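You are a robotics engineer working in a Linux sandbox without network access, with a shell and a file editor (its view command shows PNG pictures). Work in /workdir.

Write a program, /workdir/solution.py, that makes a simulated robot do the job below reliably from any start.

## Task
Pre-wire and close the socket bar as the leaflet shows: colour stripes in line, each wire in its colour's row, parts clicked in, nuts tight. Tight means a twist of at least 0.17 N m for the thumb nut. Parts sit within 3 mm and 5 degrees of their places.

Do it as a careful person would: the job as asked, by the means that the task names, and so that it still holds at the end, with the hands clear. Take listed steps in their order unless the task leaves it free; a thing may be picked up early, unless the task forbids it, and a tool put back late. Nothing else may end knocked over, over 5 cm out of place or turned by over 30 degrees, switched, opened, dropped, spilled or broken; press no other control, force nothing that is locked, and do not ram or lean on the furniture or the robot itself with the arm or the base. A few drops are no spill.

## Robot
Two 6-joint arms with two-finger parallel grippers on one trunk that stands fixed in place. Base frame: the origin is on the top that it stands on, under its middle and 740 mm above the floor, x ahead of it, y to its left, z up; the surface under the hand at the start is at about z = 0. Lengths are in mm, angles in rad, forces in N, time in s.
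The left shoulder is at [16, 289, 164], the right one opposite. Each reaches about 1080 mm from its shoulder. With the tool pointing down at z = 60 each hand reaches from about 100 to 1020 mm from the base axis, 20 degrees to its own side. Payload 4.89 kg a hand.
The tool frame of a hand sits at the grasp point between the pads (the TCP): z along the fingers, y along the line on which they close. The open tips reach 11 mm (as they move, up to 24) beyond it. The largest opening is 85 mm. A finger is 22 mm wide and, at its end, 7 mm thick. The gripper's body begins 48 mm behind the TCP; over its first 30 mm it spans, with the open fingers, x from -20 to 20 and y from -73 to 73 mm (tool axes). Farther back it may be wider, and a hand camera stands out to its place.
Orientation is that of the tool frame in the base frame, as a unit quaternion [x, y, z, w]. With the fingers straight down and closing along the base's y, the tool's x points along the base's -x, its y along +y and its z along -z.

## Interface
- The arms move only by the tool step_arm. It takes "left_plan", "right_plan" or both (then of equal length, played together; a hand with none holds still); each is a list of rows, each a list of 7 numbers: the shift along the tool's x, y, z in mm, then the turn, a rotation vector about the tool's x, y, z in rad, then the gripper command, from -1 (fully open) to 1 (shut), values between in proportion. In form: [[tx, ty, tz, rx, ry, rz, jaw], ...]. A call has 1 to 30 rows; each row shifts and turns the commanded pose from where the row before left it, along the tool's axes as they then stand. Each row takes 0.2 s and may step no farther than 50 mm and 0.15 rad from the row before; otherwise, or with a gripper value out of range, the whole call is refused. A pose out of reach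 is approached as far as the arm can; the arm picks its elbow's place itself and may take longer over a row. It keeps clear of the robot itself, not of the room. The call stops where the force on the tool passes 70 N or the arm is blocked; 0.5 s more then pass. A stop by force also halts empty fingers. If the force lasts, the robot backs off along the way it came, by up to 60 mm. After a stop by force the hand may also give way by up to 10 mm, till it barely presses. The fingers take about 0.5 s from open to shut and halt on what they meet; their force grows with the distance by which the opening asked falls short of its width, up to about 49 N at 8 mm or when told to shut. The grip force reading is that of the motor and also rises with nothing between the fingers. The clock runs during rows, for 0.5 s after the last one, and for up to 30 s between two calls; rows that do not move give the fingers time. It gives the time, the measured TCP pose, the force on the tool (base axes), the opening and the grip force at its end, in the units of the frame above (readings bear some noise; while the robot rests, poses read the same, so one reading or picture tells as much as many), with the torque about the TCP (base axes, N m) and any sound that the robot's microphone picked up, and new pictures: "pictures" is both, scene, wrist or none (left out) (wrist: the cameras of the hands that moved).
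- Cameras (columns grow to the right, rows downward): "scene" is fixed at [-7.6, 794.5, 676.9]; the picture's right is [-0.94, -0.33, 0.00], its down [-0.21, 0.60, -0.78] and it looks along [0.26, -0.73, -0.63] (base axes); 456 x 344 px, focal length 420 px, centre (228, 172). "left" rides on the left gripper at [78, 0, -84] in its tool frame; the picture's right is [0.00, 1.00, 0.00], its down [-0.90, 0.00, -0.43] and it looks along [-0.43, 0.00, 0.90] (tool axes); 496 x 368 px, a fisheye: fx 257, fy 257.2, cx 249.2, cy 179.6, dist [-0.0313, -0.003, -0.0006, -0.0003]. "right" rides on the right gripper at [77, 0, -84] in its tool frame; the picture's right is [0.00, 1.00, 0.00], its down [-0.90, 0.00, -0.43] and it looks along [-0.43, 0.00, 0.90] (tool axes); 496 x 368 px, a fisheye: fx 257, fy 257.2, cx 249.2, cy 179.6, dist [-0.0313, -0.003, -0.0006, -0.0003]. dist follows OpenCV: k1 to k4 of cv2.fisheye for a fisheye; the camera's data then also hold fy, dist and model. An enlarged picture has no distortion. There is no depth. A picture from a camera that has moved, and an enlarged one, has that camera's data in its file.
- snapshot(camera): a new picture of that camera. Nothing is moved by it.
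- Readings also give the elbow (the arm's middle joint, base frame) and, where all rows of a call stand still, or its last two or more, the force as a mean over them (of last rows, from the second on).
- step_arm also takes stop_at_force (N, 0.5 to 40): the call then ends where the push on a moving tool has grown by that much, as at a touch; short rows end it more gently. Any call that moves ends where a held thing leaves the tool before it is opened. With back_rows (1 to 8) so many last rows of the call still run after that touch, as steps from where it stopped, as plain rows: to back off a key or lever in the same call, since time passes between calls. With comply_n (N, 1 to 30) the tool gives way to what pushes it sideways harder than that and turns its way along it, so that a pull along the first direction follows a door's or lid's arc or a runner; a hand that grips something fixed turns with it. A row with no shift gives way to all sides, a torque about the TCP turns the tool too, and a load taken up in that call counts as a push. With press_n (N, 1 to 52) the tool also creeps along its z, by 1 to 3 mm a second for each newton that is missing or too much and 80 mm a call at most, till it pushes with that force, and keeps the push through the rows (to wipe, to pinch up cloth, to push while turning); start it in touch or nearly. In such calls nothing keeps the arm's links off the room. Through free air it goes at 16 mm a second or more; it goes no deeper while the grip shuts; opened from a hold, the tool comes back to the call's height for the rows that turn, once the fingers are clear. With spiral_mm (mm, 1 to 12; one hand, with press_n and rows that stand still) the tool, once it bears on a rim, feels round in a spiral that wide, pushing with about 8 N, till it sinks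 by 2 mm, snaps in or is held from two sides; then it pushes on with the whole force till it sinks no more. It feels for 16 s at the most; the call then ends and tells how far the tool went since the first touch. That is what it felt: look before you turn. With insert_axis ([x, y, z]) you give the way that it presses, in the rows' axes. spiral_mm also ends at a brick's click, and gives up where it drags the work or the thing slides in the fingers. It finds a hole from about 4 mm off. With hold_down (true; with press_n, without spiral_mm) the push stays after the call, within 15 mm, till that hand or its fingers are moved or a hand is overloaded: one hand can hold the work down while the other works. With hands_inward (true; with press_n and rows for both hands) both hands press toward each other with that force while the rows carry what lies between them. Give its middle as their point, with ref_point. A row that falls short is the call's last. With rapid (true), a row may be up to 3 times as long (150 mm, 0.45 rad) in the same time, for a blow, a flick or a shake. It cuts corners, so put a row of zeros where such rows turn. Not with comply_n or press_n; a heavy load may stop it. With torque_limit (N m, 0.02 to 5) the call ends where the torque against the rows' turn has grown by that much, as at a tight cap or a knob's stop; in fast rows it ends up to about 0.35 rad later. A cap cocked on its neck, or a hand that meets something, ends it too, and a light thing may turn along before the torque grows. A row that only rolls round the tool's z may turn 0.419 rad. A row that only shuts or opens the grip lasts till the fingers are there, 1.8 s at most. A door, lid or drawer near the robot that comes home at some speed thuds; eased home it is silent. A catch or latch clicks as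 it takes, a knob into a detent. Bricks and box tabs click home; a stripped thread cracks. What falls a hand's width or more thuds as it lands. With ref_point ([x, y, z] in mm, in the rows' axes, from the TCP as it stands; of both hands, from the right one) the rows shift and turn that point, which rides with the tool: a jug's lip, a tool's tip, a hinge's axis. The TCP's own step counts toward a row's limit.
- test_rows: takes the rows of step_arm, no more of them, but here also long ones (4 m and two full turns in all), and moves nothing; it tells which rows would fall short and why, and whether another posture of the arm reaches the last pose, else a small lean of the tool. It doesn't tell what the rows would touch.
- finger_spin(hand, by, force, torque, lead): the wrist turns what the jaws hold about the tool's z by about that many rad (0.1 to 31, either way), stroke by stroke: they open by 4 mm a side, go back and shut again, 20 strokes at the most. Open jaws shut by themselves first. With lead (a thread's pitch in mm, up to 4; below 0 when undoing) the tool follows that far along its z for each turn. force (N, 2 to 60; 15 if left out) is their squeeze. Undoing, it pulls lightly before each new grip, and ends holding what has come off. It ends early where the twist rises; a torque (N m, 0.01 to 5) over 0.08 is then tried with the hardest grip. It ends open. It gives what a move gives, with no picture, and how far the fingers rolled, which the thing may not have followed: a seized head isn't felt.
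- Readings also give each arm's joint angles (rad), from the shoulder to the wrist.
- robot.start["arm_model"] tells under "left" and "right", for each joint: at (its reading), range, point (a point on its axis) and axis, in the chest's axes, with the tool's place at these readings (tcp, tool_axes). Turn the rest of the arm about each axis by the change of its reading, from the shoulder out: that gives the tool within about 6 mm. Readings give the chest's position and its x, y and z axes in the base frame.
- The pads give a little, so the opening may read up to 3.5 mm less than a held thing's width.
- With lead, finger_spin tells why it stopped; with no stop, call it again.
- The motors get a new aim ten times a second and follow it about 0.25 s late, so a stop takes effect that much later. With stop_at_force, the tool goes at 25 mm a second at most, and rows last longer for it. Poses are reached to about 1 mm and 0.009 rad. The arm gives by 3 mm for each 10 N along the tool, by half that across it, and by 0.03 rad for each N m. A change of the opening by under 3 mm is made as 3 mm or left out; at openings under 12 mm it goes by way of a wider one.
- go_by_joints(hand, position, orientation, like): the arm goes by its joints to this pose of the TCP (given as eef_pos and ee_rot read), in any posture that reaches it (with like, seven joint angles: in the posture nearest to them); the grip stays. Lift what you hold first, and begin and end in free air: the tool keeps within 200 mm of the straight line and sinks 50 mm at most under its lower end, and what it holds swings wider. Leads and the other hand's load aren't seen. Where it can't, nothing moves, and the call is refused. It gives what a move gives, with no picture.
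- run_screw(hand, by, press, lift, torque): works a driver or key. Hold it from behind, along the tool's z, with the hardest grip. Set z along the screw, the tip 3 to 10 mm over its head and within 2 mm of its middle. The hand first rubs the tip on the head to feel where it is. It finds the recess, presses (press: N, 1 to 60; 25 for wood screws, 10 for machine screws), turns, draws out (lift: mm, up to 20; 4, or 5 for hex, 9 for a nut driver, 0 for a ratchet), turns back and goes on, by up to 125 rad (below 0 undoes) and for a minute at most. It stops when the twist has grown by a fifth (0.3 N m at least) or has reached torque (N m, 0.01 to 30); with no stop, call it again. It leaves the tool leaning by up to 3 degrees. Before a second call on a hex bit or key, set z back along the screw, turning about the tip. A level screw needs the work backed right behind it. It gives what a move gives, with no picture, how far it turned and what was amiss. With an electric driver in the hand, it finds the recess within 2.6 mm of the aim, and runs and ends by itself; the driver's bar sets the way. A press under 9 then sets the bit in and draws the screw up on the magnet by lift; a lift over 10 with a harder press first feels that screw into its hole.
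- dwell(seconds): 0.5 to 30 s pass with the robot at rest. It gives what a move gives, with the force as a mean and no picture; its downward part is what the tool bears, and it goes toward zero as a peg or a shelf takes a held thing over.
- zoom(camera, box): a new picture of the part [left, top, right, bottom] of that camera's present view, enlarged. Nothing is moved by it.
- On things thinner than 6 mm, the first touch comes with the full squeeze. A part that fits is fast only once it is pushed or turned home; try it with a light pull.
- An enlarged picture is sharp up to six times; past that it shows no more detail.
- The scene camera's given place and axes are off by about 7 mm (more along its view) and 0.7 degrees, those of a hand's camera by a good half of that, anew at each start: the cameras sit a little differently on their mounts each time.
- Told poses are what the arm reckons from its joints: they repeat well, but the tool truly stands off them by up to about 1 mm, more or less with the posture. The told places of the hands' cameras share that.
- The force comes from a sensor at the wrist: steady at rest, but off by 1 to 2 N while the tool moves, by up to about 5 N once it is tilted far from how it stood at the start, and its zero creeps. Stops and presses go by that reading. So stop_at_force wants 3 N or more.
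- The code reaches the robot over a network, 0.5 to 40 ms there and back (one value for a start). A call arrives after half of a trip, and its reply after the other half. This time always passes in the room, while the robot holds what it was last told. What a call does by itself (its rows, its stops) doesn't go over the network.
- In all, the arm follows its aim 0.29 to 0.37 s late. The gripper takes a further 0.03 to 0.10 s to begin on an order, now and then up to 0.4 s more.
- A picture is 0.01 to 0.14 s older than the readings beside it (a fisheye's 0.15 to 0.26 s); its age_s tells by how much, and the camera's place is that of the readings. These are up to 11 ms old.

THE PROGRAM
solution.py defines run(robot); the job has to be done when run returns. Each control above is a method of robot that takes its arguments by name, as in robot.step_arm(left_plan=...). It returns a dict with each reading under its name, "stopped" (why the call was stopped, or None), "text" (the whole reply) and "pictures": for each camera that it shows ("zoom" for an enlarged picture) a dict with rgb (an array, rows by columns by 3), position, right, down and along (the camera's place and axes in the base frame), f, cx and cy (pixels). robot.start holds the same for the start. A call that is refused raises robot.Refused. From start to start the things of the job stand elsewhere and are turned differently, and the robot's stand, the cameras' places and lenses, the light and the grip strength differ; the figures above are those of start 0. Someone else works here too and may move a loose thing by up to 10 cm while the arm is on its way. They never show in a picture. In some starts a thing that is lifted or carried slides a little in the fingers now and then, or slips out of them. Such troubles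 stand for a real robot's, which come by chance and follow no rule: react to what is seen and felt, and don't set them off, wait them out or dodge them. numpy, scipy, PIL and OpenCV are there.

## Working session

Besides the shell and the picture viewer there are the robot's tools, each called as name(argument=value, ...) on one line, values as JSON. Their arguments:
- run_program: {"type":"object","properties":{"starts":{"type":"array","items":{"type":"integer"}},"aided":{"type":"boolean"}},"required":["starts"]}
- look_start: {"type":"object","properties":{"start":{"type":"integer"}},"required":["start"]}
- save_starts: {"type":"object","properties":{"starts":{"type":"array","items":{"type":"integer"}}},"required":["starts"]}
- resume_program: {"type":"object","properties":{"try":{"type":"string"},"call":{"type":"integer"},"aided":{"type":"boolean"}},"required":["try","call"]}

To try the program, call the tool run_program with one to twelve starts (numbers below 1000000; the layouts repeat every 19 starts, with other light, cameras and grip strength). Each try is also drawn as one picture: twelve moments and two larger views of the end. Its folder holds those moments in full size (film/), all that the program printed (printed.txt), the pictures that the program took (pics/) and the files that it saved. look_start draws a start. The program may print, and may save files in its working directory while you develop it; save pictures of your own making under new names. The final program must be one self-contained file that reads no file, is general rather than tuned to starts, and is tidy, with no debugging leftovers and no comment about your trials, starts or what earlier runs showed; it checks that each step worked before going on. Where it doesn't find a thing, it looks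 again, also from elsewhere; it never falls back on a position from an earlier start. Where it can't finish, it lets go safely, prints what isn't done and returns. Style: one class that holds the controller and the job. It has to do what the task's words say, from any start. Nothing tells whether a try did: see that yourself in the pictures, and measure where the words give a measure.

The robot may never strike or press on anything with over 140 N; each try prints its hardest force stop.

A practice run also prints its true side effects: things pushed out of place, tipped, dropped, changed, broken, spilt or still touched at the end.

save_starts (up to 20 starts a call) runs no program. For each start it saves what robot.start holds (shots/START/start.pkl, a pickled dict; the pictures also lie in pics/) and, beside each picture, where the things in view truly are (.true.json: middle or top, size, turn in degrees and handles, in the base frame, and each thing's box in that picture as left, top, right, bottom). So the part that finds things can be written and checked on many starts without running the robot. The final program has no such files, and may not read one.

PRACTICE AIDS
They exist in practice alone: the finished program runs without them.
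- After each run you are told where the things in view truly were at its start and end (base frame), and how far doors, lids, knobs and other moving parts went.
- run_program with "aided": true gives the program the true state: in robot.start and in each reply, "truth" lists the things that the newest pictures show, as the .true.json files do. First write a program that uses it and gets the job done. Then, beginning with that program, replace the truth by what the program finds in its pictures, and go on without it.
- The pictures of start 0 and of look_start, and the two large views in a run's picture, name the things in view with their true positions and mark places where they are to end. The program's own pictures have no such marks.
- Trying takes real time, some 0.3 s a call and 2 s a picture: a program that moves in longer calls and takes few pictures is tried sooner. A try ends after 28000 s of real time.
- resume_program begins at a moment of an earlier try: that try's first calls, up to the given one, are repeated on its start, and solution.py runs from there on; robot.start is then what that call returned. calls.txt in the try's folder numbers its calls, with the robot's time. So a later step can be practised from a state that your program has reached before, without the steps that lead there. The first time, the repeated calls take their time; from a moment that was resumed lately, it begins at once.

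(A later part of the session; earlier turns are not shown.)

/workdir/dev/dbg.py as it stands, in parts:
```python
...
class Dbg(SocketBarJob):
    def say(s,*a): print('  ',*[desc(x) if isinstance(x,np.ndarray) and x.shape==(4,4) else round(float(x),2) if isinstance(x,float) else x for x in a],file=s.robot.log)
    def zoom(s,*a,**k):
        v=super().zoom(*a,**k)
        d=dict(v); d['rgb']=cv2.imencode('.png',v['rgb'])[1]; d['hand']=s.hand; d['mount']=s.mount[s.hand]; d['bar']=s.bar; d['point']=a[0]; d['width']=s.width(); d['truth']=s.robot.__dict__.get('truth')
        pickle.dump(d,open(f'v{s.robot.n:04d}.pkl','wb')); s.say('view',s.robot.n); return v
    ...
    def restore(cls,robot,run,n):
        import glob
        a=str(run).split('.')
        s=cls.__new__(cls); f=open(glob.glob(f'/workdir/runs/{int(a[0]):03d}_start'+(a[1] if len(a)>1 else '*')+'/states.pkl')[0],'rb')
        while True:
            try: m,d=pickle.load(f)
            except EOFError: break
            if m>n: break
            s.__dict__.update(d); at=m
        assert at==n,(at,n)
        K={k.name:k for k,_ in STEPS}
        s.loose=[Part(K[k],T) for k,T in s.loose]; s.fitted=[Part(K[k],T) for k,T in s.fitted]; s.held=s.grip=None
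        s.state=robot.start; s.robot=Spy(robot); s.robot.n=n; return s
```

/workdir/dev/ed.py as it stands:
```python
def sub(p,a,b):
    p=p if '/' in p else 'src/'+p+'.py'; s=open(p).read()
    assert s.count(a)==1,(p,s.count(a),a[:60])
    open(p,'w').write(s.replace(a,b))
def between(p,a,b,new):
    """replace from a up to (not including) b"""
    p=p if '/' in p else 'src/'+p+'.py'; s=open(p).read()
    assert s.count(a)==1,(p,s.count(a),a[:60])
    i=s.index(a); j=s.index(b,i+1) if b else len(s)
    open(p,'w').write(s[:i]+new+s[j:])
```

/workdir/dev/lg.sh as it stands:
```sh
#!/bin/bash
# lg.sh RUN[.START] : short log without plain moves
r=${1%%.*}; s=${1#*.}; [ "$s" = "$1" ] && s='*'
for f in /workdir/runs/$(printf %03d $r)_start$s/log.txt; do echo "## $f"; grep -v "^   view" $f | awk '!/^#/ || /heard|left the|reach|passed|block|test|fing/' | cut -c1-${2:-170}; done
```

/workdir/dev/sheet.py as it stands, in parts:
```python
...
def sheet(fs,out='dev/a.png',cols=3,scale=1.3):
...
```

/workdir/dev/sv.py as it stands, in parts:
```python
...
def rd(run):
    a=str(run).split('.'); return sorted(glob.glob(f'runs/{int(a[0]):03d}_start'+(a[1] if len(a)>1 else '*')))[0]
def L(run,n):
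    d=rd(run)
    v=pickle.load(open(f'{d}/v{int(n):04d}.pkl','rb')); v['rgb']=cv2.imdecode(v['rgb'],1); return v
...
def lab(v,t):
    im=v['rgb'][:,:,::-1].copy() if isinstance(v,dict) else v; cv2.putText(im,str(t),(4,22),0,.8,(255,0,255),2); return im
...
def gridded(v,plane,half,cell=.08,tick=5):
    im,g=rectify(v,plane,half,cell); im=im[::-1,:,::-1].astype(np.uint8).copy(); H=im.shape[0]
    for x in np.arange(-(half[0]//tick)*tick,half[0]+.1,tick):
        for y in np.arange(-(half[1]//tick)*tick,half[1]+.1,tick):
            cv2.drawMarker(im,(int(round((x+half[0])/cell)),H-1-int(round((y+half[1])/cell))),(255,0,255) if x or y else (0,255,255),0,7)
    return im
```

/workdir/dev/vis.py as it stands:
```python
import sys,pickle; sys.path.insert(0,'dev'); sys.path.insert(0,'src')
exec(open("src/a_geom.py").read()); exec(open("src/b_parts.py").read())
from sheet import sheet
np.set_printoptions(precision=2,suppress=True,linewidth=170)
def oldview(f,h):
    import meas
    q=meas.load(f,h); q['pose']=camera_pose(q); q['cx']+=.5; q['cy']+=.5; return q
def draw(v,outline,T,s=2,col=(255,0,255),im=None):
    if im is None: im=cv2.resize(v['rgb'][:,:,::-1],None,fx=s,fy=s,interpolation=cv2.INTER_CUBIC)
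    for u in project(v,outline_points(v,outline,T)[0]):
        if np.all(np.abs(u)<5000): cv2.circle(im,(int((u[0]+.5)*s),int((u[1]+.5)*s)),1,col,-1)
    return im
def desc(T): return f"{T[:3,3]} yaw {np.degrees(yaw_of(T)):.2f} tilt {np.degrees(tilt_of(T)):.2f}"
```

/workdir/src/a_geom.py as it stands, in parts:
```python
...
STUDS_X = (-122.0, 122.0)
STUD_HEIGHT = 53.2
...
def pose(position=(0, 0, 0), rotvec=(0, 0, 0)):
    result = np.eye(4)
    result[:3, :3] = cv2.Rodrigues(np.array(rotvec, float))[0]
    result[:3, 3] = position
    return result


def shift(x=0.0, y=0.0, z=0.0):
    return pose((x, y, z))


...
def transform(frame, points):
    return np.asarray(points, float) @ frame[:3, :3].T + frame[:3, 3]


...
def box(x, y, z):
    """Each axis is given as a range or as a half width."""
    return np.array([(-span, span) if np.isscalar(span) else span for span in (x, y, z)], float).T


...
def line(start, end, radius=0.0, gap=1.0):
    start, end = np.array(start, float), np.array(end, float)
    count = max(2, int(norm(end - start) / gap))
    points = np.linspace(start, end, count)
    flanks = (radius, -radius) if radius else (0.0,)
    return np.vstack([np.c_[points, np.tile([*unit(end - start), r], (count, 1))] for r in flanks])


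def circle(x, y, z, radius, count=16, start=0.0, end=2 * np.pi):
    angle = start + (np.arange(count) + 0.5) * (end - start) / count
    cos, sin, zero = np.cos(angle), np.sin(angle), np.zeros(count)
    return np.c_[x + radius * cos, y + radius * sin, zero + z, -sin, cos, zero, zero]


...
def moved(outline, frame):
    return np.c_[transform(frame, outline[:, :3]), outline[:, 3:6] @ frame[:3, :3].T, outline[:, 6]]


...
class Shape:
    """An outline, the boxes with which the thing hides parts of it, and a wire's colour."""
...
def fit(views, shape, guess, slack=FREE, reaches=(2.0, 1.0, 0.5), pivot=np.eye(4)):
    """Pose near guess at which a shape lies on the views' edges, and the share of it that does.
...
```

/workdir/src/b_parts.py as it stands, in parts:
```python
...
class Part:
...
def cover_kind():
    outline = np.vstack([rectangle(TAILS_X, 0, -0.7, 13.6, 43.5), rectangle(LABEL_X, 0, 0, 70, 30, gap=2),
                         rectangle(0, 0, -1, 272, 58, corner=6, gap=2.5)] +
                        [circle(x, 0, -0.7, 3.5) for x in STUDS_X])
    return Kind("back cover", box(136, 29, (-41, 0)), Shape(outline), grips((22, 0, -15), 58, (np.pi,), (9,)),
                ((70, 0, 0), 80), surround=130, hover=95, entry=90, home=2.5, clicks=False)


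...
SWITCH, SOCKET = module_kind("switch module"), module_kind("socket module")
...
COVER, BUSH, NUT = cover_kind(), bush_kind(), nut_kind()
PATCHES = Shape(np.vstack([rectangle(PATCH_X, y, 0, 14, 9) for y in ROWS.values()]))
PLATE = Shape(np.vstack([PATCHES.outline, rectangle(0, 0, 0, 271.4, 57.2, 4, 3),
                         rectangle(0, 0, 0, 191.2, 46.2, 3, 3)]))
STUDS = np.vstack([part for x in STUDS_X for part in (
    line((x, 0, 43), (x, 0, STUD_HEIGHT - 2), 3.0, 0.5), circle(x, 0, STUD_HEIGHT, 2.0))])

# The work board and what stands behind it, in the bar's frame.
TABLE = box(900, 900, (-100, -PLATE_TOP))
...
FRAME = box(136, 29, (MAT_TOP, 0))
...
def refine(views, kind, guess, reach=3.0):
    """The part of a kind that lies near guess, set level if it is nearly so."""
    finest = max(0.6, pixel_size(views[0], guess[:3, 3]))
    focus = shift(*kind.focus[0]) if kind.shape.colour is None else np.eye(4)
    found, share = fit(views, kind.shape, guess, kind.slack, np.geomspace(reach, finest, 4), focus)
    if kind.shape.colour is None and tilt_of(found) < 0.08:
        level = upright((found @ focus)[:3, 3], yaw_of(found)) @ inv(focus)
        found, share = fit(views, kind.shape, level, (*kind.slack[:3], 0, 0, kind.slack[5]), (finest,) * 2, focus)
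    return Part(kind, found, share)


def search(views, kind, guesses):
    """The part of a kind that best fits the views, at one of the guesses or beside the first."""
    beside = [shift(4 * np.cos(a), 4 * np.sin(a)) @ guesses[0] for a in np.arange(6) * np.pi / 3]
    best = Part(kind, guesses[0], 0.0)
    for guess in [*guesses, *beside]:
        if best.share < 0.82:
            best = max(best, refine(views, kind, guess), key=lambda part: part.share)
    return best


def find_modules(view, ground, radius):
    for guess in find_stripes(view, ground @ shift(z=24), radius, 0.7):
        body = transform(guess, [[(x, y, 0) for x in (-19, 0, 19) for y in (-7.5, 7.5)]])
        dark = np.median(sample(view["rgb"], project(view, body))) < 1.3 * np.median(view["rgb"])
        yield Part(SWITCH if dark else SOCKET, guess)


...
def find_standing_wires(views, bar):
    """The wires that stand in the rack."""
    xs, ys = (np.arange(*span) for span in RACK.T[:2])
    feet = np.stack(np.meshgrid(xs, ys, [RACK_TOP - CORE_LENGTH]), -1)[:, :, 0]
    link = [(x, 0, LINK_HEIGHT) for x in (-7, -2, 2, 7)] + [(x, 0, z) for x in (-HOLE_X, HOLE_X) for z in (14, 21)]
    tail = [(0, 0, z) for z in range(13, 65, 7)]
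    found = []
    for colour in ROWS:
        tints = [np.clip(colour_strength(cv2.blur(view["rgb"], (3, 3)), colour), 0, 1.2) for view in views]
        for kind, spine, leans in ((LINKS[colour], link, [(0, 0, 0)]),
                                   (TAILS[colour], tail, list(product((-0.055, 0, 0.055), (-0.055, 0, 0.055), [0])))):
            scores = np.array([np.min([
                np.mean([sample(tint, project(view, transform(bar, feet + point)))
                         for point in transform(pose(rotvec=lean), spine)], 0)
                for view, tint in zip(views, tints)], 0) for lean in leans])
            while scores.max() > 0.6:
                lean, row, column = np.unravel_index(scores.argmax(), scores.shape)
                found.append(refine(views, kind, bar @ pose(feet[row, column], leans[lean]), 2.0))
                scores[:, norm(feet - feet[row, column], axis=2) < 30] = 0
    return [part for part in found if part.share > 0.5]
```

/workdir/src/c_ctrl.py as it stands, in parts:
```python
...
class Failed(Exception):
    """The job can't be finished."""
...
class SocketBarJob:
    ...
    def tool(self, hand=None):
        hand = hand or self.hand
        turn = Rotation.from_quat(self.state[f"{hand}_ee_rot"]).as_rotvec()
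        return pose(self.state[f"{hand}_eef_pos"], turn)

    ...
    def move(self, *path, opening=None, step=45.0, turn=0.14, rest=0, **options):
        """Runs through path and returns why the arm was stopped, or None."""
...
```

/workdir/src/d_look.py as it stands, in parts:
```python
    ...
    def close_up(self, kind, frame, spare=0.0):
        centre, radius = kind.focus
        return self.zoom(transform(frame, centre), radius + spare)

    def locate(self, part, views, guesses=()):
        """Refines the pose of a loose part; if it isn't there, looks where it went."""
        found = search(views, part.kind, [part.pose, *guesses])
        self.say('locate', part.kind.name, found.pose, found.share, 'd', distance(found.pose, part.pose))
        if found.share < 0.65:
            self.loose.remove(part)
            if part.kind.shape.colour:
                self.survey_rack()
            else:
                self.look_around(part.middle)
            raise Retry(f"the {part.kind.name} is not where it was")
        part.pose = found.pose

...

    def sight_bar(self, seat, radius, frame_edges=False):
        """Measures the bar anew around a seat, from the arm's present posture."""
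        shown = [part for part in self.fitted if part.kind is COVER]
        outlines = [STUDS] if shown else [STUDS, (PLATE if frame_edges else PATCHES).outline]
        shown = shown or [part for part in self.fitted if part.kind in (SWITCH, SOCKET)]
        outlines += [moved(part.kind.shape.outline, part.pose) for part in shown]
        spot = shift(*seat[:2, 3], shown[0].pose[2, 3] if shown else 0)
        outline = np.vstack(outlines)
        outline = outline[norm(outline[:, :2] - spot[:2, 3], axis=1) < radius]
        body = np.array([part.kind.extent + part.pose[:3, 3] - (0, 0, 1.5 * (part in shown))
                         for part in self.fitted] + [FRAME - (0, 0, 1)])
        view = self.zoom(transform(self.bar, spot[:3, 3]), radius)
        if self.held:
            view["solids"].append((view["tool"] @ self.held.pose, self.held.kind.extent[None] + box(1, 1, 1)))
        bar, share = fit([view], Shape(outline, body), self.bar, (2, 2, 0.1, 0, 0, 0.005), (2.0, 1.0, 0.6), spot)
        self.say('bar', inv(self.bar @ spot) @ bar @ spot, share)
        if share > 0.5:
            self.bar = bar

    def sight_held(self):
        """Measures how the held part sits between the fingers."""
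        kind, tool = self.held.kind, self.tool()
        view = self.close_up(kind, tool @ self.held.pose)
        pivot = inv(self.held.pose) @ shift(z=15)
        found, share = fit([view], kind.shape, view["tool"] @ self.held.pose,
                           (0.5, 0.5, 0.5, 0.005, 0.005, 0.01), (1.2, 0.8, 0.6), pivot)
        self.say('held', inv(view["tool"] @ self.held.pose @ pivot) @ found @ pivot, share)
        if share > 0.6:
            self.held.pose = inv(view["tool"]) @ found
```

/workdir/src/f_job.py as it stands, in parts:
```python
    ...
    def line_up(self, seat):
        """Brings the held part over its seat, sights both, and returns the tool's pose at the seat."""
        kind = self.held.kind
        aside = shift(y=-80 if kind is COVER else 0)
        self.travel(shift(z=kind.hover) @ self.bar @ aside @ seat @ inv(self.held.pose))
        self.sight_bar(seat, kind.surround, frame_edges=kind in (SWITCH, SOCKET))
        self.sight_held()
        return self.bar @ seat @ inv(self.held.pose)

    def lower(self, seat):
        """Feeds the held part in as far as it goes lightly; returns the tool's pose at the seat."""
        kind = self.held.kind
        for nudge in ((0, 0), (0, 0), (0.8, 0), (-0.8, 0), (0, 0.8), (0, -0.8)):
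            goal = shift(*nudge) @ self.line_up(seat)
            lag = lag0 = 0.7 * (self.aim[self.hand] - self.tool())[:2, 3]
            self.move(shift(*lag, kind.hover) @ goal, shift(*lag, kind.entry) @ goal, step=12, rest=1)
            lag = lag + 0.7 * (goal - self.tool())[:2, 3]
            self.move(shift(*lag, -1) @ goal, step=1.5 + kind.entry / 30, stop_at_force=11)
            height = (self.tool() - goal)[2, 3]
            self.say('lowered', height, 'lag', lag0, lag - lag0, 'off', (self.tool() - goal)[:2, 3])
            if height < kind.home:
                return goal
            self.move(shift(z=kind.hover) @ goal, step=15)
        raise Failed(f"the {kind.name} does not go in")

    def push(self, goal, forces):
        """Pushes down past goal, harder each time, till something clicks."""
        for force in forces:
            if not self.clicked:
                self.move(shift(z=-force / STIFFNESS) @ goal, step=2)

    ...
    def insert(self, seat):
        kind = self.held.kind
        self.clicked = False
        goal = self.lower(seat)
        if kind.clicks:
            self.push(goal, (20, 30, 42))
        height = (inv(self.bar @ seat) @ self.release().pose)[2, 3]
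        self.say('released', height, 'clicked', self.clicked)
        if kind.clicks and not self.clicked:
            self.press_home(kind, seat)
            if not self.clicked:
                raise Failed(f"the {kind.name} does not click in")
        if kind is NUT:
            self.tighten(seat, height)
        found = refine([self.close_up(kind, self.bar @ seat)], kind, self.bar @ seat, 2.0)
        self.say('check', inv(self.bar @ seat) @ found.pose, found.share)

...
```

```bash
cd /workdir && dev/lg.sh 31 200 | grep -v "noted\|SAVED" | head -70
```

```text
## /workdir/runs/031_start0/log.txt
   ===== 17 cable bush
   plan cable bush left stops 0 cost 1.18 w 19 lean 0.0 0.0 [-0.   0.  15.4] [84.   0.  51.6] r[0. 0.] yaw 0.00
   locate cable bush [385.36 164.6   21.17] r[0. 0.] yaw 159.91 0.99 d 1.97
   plan cable bush left stops 0 cost 1.18 w 19 lean 0.0 0.0 [-0.   0.  15.4] [84.   0.  51.6] r[0. 0.] yaw 0.00
   locate cable bush [385.34 164.52  21.15] r[0. 0.] yaw 159.92 0.92 d 0.08
   bar [-0.92  0.24  0.  ] r[0. 0.] yaw 0.31 0.77
   held [0.59 0.45 0.23] r[-0.01 -0.06] yaw -0.14 0.92
   lowered 0.24 lag [-0.06  0.14] [ 0.05 -0.12] off [ 0.22 -0.12]
#417 689s step l [298.6, 55.9, 88.1] y-0.1 t0.3 F[-4.3, 3.1, 17.1] o18.8 g48.7   heard: snap
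   released -1.06 clicked True
   check [-0.22 -0.15 -0.86] r[0. 0.] yaw -0.31 0.91
   ===== 18 thumb nut
   plan thumb nut left stops 0 cost 0.06 w 24.8 lean 0.0 0.0 [-0.   -0.   14.66] [-122.    0.   56.] r[0. 0.] yaw 180.00
   locate thumb nut [ 428.6  -359.34   23.6 ] r[0. 0.] yaw -79.11 0.93 d 1.97
   plan thumb nut left stops 0 cost 0.06 w 24.8 lean 0.0 0.0 [-0.   -0.   14.66] [-122.    0.   56.] r[0. 0.] yaw 180.00
   locate thumb nut [ 428.5  -359.5    22.98] r[0. 0.] yaw -79.11 0.9 d 0.64
   bar [0.17 1.2  0.  ] r[0. 0.] yaw 0.06 0.93
   held [0.07 0.36 0.  ] r[-0.02  0.  ] yaw -0.01 0.98
   lowered 11.79 lag [ 1.2  -0.34] [0.01 0.27] off [-0.02 -0.28]
   bar [0.08 0.44 0.  ] r[0. 0.] yaw 0.09 0.88
   held [-0.01  0.06 -0.05] r[-0.02  0.  ] yaw -0.00 1.0
   lowered 10.64 lag [-0.06  0.13] [-0.26  0.23] off [ 0.07 -0.03]
   bar [ 0.    0.01 -0.  ] r[0. 0.] yaw 0.08 0.92
   held [ 0.01 -0.   -0.02] r[-0.02  0.  ] yaw -0.00 0.99
   lowered 11.66 lag [-0.19 -0.26] [0.3 0.5] off [-0.33 -0.22]
   bar [-0.07 -0.45 -0.  ] r[0. 0.] yaw 0.07 0.83
   held [ 0.01 -0.   -0.01] r[-0.02  0.  ] yaw 0.00 1.0
   lowered 6.07 lag [-0.19  0.08] [-0.08 -0.03] off [0.91 0.04]
   released 6.17 clicked False
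#460 820s fing l [299.1, -149.8, 95.5] y155.6 t0.1 F[0.3, 0.8, -0.5] o37.6 g0.1 {'by': 31, 'force': 15, 'torque': 0.25, 'lead': 1.0}  fingers rolled: 18.326 strokes: 7
#461 881s fing l [298.5, -149.0, 93.0] y156.0 t0.7 F[0.6, -0.3, -0.9] o37.6 g0.1 {'by': 31, 'force': 15, 'torque': 0.25, 'lead': 1.0}  fingers rolled: 15.708 strokes: 6
#462 915s fing l [298.3, -149.1, 92.7] y-67.2 t0.7 F[1.1, 0.1, -1.0] o37.2 g0.0 {'by': 31, 'force': 15, 'torque': 0.25, 'lead': 1.0} the twist at the wrist rose to the torque asked for fingers rolled:
   check [-0.5  -0.38  0.3 ] r[0. 0.] yaw -0.00 0.93
   ===== 19 thumb nut
   plan thumb nut left stops 0 cost 0.12 w 24.8 lean 0.0 0.0 [ 0.   -0.   14.66] [122.   0.  56.] r[0. 0.] yaw 0.00
   locate thumb nut [ 389.7  -104.36   23.61] r[0. 0.] yaw 148.31 0.94 d 1.63
   plan thumb nut left stops 0 cost 0.12 w 24.8 lean 0.0 0.0 [ 0.   -0.   14.66] [122.   0.  56.] r[0. 0.] yaw 0.00
   locate thumb nut [ 389.61 -104.5    22.89] r[0. 0.] yaw 148.31 0.87 d 0.73
   bar [-0.42  1.36 -0.  ] r[0. 0.] yaw -0.06 0.47
   held [ 0.07  0.4  -0.08] r[ 0.01 -0.  ] yaw 0.00 0.93
   lowered 11.78 lag [0.74 0.31] [0.32 0.54] off [-0.56 -0.37]
   bar [-0.25  1.56  0.  ] r[0. 0.] yaw -0.05 0.49
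   held [ 0.06  0.02 -0.05] r[ 0.01 -0.  ] yaw -0.00 0.95
   lowered 11.73 lag [ 0.11 -0.44] [-0.32  0.43] off [ 0.56 -0.11]
   bar [-0.24  1.44  0.  ] r[0. 0.] yaw -0.06 0.48
   held [ 0.03 -0.   -0.06] r[ 0.01 -0.  ] yaw -0.00 0.94
   lowered 11.89 lag [ 0.17 -0.27] [-0.18  0.27] off [ 0.36 -0.48]
   bar [-0.16  1.73 -0.  ] r[0. 0.] yaw -0.06 0.45
   held [ 0.02 -0.   -0.05] r[0. 0.] yaw -0.00 0.94
   lowered 11.84 lag [0.31 0.13] [-0.32 -0.31] off [0.26 0.64]
   bar [-0.36  1.78  0.  ] r[0. 0.] yaw -0.05 0.48
   held [ 0.02 -0.   -0.05] r[ 0. -0.] yaw -0.00 0.93
   lowered 11.98 lag [0.52 0.18] [-0.11  0.23] off [-0.05 -0.23]
   bar [-0.45  1.32  0.  ] r[0. 0.] yaw -0.08 0.49
   held [ 0.02  0.   -0.03] r[-0. -0.] yaw -0.00 0.95
   lowered 12.02 lag [-0.11 -0.4 ] [-0.04  0.29] off [ 0.16 -0.51]
   STOPPED the thumb nut does not go in
   held [ 0.01 -0.02 -0.03] r[ 0. -0.] yaw -0.00 0.94
```

```bash
cd /workdir && grep -A1 "view" runs/031_start0/log.txt | grep -B1 "^   bar" | grep view | tr '\n' ' '; sed -n '/===== 18/,/released/p' runs/031_start0/log.txt | grep "^#" | cut -c1-140 | tail -16; cat > dev/y.py <<'EOP'
import sys; sys.path.insert(0,'dev')
from sv import *
import re
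txt=open(rd(31)+'/log.txt').read()
ns=[int(n) for n in re.findall(r'view (\d+)\n   bar',txt)]
ims=[]
for n in (ns[1],ns[4],ns[5],ns[6]):
    v=L(31,n); b=L(31,n+1)['bar']
    ims.append(draw(v,STUDS,b,s=1.4))
sheet(ims,cols=2,scale=1)
EOP
python3 dev/y.py
```

```text
   view 413    view 433    view 439    view 445    view 451    view 476    view 482    view 488    view 494    view 500    view 506 #436 722s step l [297.9, -149.0, 103.8] y-44.9 t0.1 F[-0.5, -0.3, -0.1] o24.0 g49.2 {'stop_at_force': 11} stopped in row 6 (left hand): the 
#437 724s step l [298.0, -148.9, 134.6] y-44.4 t0.2 F[-0.5, 0.0, -1.0] o24.0 g49.3  
#438 726s step l [298.0, -148.9, 134.2] y-44.4 t0.2 F[0.5, -0.3, -0.5] o24.0 g49.0  
#441 728s step l [297.8, -149.0, 107.7] y-44.4 t0.2 F[0.6, 0.2, -0.5] o24.0 g48.5  
#442 730s step l [297.5, -148.7, 102.6] y-44.4 t0.2 F[0.6, -0.1, 0.3] o24.0 g49.1 {'stop_at_force': 11} stopped in row 7 (left hand): the fo
#443 731s step l [297.8, -148.4, 134.8] y-44.4 t0.2 F[0.0, 0.0, -0.9] o24.0 g48.7  
#444 734s step l [297.7, -148.3, 134.3] y-44.4 t0.2 F[-0.4, -0.1, -1.1] o24.0 g48.9  
#447 736s step l [297.8, -149.4, 108.7] y-44.4 t0.2 F[0.1, -0.3, -0.1] o24.0 g48.0  
#448 738s step l [297.9, -148.9, 103.6] y-44.4 t0.2 F[0.0, 0.8, -0.2] o24.0 g49.0 {'stop_at_force': 11} stopped in row 7 (left hand): the fo
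#449 739s step l [298.1, -148.6, 134.1] y-44.4 t0.2 F[-0.2, 0.2, -0.6] o24.0 g48.5  
#450 741s step l [297.7, -148.8, 133.8] y-44.4 t0.2 F[-0.1, 0.4, -0.7] o24.0 g48.6  
#453 743s step l [297.2, -148.7, 107.6] y-44.4 t0.2 F[0.3, 0.6, -0.8] o24.0 g48.1  
#454 746s step l [298.0, -148.7, 98.0] y-44.4 t0.2 F[0.3, 1.1, 0.6] o24.0 g48.9 {'stop_at_force': 11} stopped in row 9 (left hand): the forc
#455 746s step l [297.5, -148.8, 98.1] y-44.4 t0.3 F[1.8, 1.7, 0.2] o24.0 g49.0  
#456 748s step l [297.1, -148.8, 97.9] y-44.4 t0.5 F[0.2, 0.5, -0.6] o36.0 g0.0  
#457 749s step l [297.1, -148.8, 153.2] y-44.4 t0.5 F[0.2, 0.3, -1.0] o36.0 g0.1  
```

View /workdir/dev/a.png

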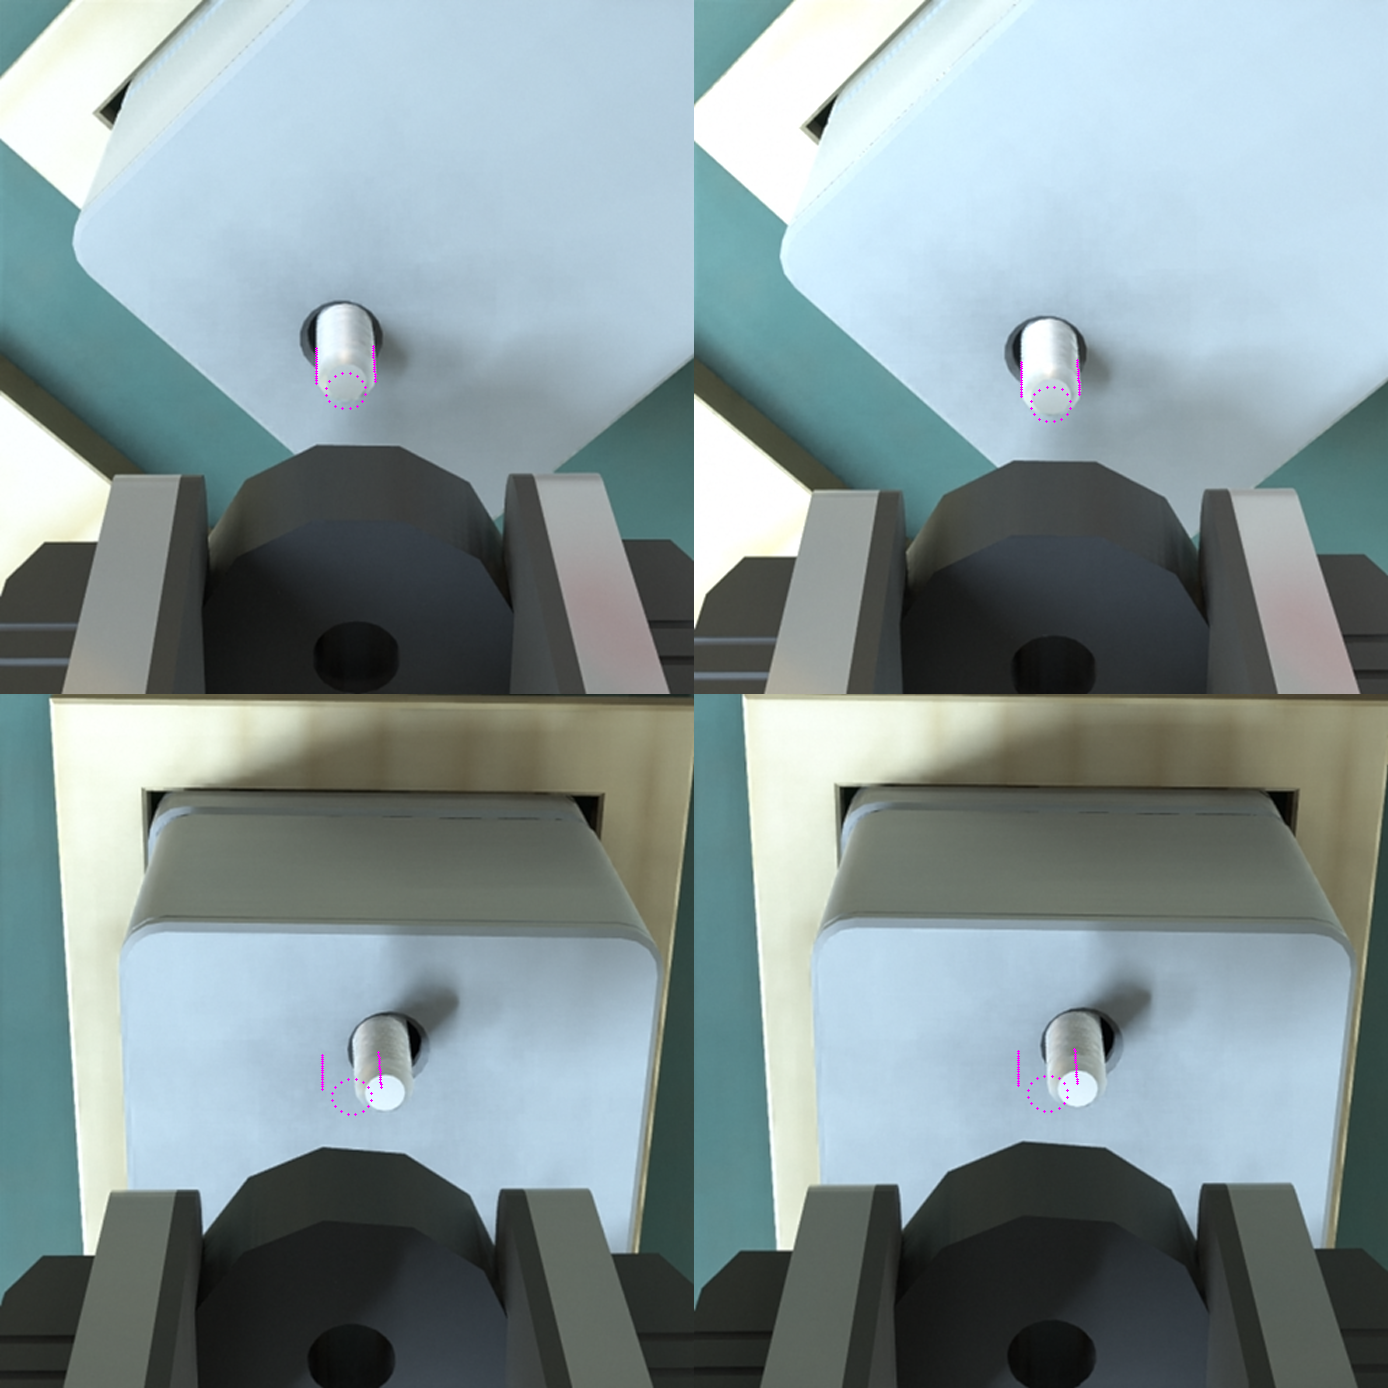

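```bash
cd /workdir && cat > dev/y.py <<'EOP'
import sys; sys.path.insert(0,'dev')
from sv import *
ims=[]
for n,x in ((433,-122),(451,-122),(476,122),(413,122)):
    v=L(31,n); b=v['bar']
    T=b@shift(x+(0 if x<0 else -.4),0 if n!=476 else 3.2,0)
    for z in (41,53.2):
        ims.append(lab(gridded(v,T@shift(z=z),(8,8),.05,2),f'{n} {z}'))
sheet(ims,cols=4,scale=1)
EOP
python3 dev/y.py
```

```text
(no output)
```

View /workdir/dev/a.png

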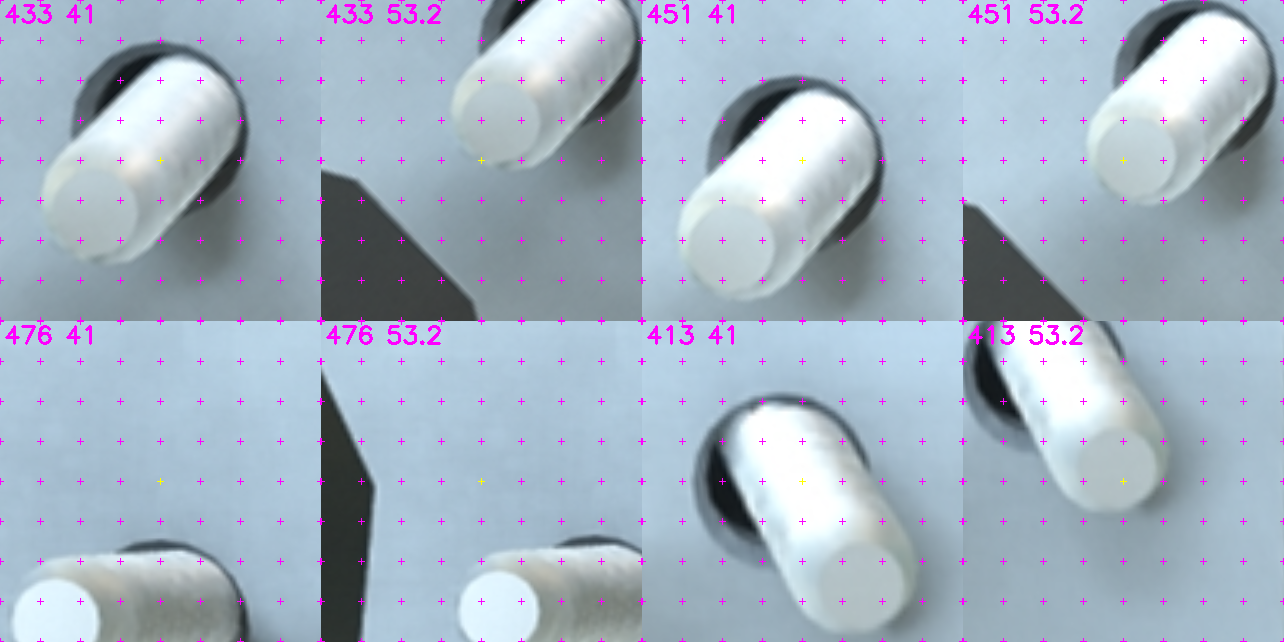

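```bash
cd /workdir && PYTHONPATH=dev python3 - <<'EOP'
from ed import *
sub('b_parts',"[circle(x, 0, -0.7, 3.5) for x in STUDS_X])","[circle(x, 0, 0, 4.3, 24) for x in STUDS_X])")
between('b_parts',"STUDS = np.vstack","# The work board",'''STUDS = Shape(np.vstack([part for x in STUDS_X for part in (
    line((x, 0, 43), (x, 0, STUD_HEIGHT - 2), 3.0, 0.5), circle(x, 0, STUD_HEIGHT, 2.0, 24))]))

''')
between('d_look',"    def sight_bar(","    def sight_held(",'''    def sight_bar(self, kind, seat):
        """Measures the bar anew around a part's seat, from the arm's present posture."""
        shown = [part for part in self.fitted if part.kind is COVER]
        outlines = [] if shown else [STUDS.outline, (PLATE if kind in (SWITCH, SOCKET) else PATCHES).outline]
        shown = shown or [part for part in self.fitted if part.kind in (SWITCH, SOCKET)]
        outline = np.vstack(outlines + [moved(part.kind.shape.outline, part.pose) for part in shown])
        spot = shift(*seat[:2, 3], shown[0].pose[2, 3] if shown else 0)
        body = np.array([part.kind.extent + part.pose[:3, 3] - (0, 0, 1.5 * (part in shown))
                         for part in self.fitted] + [FRAME - (0, 0, 1)])
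        shape = Shape(outline[norm(outline[:, :2] - spot[:2, 3], axis=1) < kind.surround], body)
        view = self.zoom(transform(self.bar, spot[:3, 3]), kind.surround)
        if self.held:
            view["solids"].append((view["tool"] @ self.held.pose, self.held.kind.extent[None] + box(1, 1, 1)))
        bar, share = best_fit(lambda guess: fit([view], shape, guess, (3, 3, 0.1, 0, 0, 0.003), (2.5, 1.2, 0.6), spot),
                              beside(self.bar, 3.5))
        self.say('bar', inv(self.bar @ spot) @ bar @ spot, share)
        if share > 0.5:
            self.bar = bar
        if kind is NUT:
            bar, share = fit([view], STUDS, self.bar, (1, 1, 0, 0, 0, 0), (1.2, 0.8, 0.5))
            self.say('stud', inv(self.bar @ spot) @ bar @ spot, share)
            self.bar = bar

''')
between('b_parts',"def search(","def find_modules(",'''def beside(guess, radius):
    """A pose, and six more in a ring around it."""
    return [guess] + [shift(radius * np.cos(a), radius * np.sin(a)) @ guess for a in np.arange(6) * np.pi / 3]


def best_fit(attempt, guesses):
    """The best pose and share that attempt gives for the guesses; a good one ends the search."""
    best = guesses[0], 0.0
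    for guess in guesses:
        if best[1] < 0.82:
            best = max(best, attempt(guess), key=lambda result: result[1])
    return best


''')
sub('b_parts','''    return Part(kind, found, share)


def beside''','''    return found, share


def beside''')
sub('b_parts','"""The part of a kind that lies near guess, set level if it is nearly so."""','"""Pose and share of a part that lies near guess, set level if it is nearly so."""')
sub('b_parts',"found.append(refine(views, kind, bar @ pose(feet[row, column], leans[lean]), 2.0))","found.append(Part(kind, *refine(views, kind, bar @ pose(feet[row, column], leans[lean]), 2.0)))")
sub('d_look',"        found = search(views, part.kind, [part.pose, *guesses])\n","""        found = Part(part.kind, *best_fit(lambda guess: refine(views, part.kind, guess),
                                          [part.pose, *guesses, *beside(part.pose, 4)[1:]]))
""")
sub('f_job',"found = refine([self.close_up(kind, self.bar @ seat)], kind, self.bar @ seat, 2.0)","found = Part(kind, *refine([self.close_up(kind, self.bar @ seat)], kind, self.bar @ seat, 2.0))")
sub('f_job',"self.sight_bar(seat, kind.surround, frame_edges=kind in (SWITCH, SOCKET))","self.sight_bar(kind, seat)")
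between('f_job',"    def lower(self","    def push(",'''    def lower(self, seat):
        """Feeds the held part in as far as it goes lightly; returns the aim that has it seated."""
        kind = self.held.kind
        for _ in range(4):
            goal = self.line_up(seat)
            lag = lag0 = 0.7 * (self.aim[self.hand] - self.tool())[:2, 3]
            self.move(shift(*lag, kind.hover) @ goal, shift(*lag, kind.entry) @ goal, step=12, rest=1)
            lag = lag + 0.7 * (goal - self.tool())[:2, 3]
            self.move(shift(*lag, -1) @ goal, step=1.5 + kind.entry / 30, stop_at_force=11)
            self.say('lowered', (self.tool() - goal)[2, 3], 'lag', lag0, lag - lag0, 'off', (self.tool() - goal)[:2, 3])
            if (self.tool() - goal)[2, 3] > kind.home:
                self.move(rest=1, press_n=9, spiral_mm=3, insert_axis=(-goal[2, :3]).tolist())
                self.say('spiral', (self.tool() - goal)[:3, 3])
            if (self.tool() - goal)[2, 3] < kind.home:
                return shift(*(self.aim[self.hand] - goal)[:2, 3]) @ goal
            self.move(shift(z=kind.hover) @ goal, step=15)
        raise Failed(f"the {kind.name} does not go in")

''')
EOP
grep SAVED runs/031_start0/log.txt; sed -i 's/heard|left the|reach|passed|block|test|fing/heard|left the|reach|passed|block|test|fing|spiral/' dev/lg.sh; ./mk res 31 421
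```

```text
   SAVED at call 401
   SAVED at call 421
   SAVED at call 464
built
```

resume_program(try="031_start0", call=421)

```text
start 0: the program ran to its end; ended at 1094 s after 51 calls; force stops 0; side effects: none; picture: runs/032_start0/film.png
truly, at the start (base frame, mm): back cover middle [469.0, 19.0, 28.0], turned -87.0 degrees; switch module middle [216.0, 264.0, 21.0], turned 23.0 degrees; socket module middle [199.0, 77.0, 21.0], turned 88.0 degrees; socket module middle [324.0, 246.0, 21.0], turned -41.0 degrees; socket module middle [206.0, 388.0, 13.0], turned -147.0 degrees; green link wire middle [280.0, -232.0, 24.0], turned -90.0 degrees; green link wire middle [280.0, -286.0, 24.0], turned -90.0 degrees; green link wire middle [280.0, -340.0, 24.0], turned -90.0 degrees; blue link wire middle [325.0, -232.0, 24.0], turned -90.0 degrees; blue link wire middle [325.0, -286.0, 24.0], turned -90.0 degrees; blue link wire middle [325.0, -340.0, 24.0], turned -90.0 degrees; red link wire middle [235.0, -232.0, 24.0], turned -90.0 degrees; red link wire middle [235.0, -286.0, 24.0], turned -90.0 degrees; red link wire middle [235.0, -340.0, 24.0], turned -90.0 degrees; red tail wire middle [233.0, -380.0, 45.0], turned -90.0 degrees; green tail wire middle [278.0, -380.0, 45.0], turned -90.0 degrees
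truly, at the end (base frame, mm): back cover middle [300.0, -29.0, 41.0], turned -90.0 degrees; switch module middle [299.0, 44.0, 22.0], turned -90.0 degrees; red tail wire middle [284.0, 56.0, 63.0], turned 0.0 degrees; green tail wire middle [299.0, 56.0, 63.0], turned -90.0 degrees; blue tail wire middle [314.0, 56.0, 63.0], turned -42.0 degrees; cable bush middle [299.0, 55.0, 65.0], turned 90.0 degrees; thumb nut middle [299.0, 94.0, 69.0], turned -130.0 degrees; thumb nut middle [300.0, -150.0, 69.0], turned 75.0 degrees
The socket bar is assembled.
```

```bash
cd /workdir && dev/lg.sh 32 420 | grep -v "noted\|SAVED\|plan" | head -70
```

```text
## /workdir/runs/032_start0/log.txt
   ===== 18 thumb nut
   locate thumb nut [ 428.83 -359.38   23.53] r[0. 0.] yaw -79.11 0.94 d 1.77
   locate thumb nut [ 428.65 -359.57   22.58] r[0. 0.] yaw -79.11 0.87 d 0.99
   bar [0.13 2.01 0.01] r[0. 0.] yaw -0.03 0.87
   stud [0.79 0.2  0.  ] r[0. 0.] yaw -0.00 1.0
   held [ 0.12  0.41 -0.09] r[-0.03 -0.01] yaw -0.01 0.95
   lowered 5.56 lag [0.99 0.15] [0.07 0.24] off [ 0.69 -0.24]
   released 5.67 clicked False
#442 794s fing l [298.7, -149.1, 94.8] y155.2 t0.7 F[-0.4, 0.0, -0.8] o37.6 g0.1 {'by': 31, 'force': 15, 'torque': 0.25, 'lead': 1.0}  fingers rolled: 18.326 strokes: 7
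#443 856s fing l [297.7, -149.0, 92.8] y155.2 t0.2 F[0.1, 0.2, -0.6] o37.2 g0.1 {'by': 31, 'force': 15, 'torque': 0.25, 'lead': 1.0}  fingers rolled: 15.708 strokes: 6
#444 889s fing l [298.5, -149.0, 92.4] y-60.3 t0.7 F[-0.6, 0.2, -0.3] o37.2 g0.1 {'by': 31, 'force': 15, 'torque': 0.25, 'lead': 1.0} the twist at the wrist rose to the torque asked for fingers rolled: 3.508 strokes: 4
   check [-0.05  0.42  0.12] r[0. 0.] yaw -0.00 0.9
   ===== 19 thumb nut
   locate thumb nut [ 389.83 -104.26   23.53] r[0. 0.] yaw 148.31 0.94 d 1.46
   locate thumb nut [ 389.74 -104.45   22.8 ] r[0. 0.] yaw 148.31 0.85 d 0.76
   bar [-1.04 -1.63 -0.01] r[0. 0.] yaw -0.03 0.94
   stud [ 0.89 -0.19  0.  ] r[0. 0.] yaw -0.00 1.0
   held [ 0.18  0.4  -0.02] r[ 0.01 -0.  ] yaw -0.00 0.88
   lowered 5.54 lag [0.67 0.11] [-0.16  0.16] off [ 0.53 -0.13]
   released 5.54 clicked False
#467 992s fing l [299.9, 94.9, 95.1] y175.8 t0.3 F[-0.1, -0.6, -1.2] o36.0 g0.1 {'by': 31, 'force': 15, 'torque': 0.25, 'lead': 1.0}  fingers rolled: 18.326 strokes: 7
#468 1055s fing l [299.2, 94.8, 91.7] y176.1 t0.1 F[-0.1, 0.4, 0.2] o36.0 g0.0 {'by': 31, 'force': 15, 'torque': 0.25, 'lead': 1.0}  fingers rolled: 15.708 strokes: 6
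#469 1089s fing l [298.6, 94.7, 91.0] y-54.8 t0.3 F[-0.7, 0.6, -0.6] o36.0 g0.1 {'by': 31, 'force': 15, 'torque': 0.25, 'lead': 1.0} the twist at the wrist rose to the torque asked for fingers rolled: 3.508 strokes: 4
   check [-0.26 -0.08  0.38] r[0. 0.] yaw -0.00 0.96
```

```bash
cd /workdir && cat > dev/an.py <<'EOP'
"""an.py RUN[.START] : anomalies in logs"""
import sys,glob,re
import numpy as np
a=sys.argv[1].split('.'); W=int(sys.argv[2]) if len(sys.argv)>2 else 150
num=lambda s:[float(x) for x in re.findall(r'-?\d+\.?\d*(?:e-?\d+)?',s)]
for f in sorted(glob.glob(f'/workdir/runs/{int(a[0]):03d}_start'+(a[1] if len(a)>1 else '*')+'/log.txt'),key=lambda f:int(re.findall(r'start(\d+)',f)[0])):
    st=int(re.findall(r'start(\d+)',f)[0]); print('##',st,'layout',st%19); step='-'; call=0; L=open(f).read().split('\n'); out=[]; noted=[]
    for l in L:
        t=l.strip(); bad=False
        m=re.match(r'#(\d+) ',l) or re.match(r'   view (\d+)',l)
        if m: call=int(m.group(1))
        if t.startswith('====='): step=t.split()[1]
        elif t.startswith(('noted','wire')): noted.append(t.split()[1][0]+t.split()[2][0])
        elif t.startswith('cal'): bad=num(t)[0]<7 or num(t)[7]>.2
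        elif t.startswith(('RETRY','STOPPED','spiral','Trace','File','NOTE')) or 'Error' in t: bad=True
        elif t.startswith('locate'): n=num(t); bad=n[-2]<.75 or (n[-1]>5)
        elif t.startswith(('bar','stud')): n=num(t); bad=n[-1]<.6 or max(map(abs,n[:2]))>2.5
        elif t.startswith('held'): n=num(t); bad=n[-1]<.6 or max(map(abs,n[:3]))>1.0 or max(map(abs,n[3:6]))>1
        elif t.startswith('check'): n=num(t); bad=n[-1]<.55 or abs(n[2])>2
        elif t.startswith('plan'): bad='stops 0' not in t or num(t.split('lean')[1])[0]>.3; t=t[:t.index('[')]
        elif t.startswith('released'): bad='False' in t and step not in('16','18','19')
        elif l.startswith('#'):
            bad=bool(re.search('left the|out of reach|passed|block|thud|crack',l)) or ('heard' in l and 'snap' not in l)
        if bad and (not out or out[-1][1]!=t): out.append((f'{step}/{call}',t))
    from collections import Counter
    c=Counter(noted[:20]); exp={'gl':3,'rl':3,'bl':3,'gt':1,'rt':1,'bt':1,'bc':1,'sm':4,'tn':2,'cb':1}
    if noted and dict(c)!=exp: print('  survey',dict(c))
    M=int(sys.argv[3]) if len(sys.argv)>3 else 14
    for k,t in (out if len(out)<=M else out[:M-3]+[('...',len(out))]+out[-3:]): print(' ',k,re.sub(r'  +',' ',str(t))[:W])
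EOP
./mk full
```

```text
built
```

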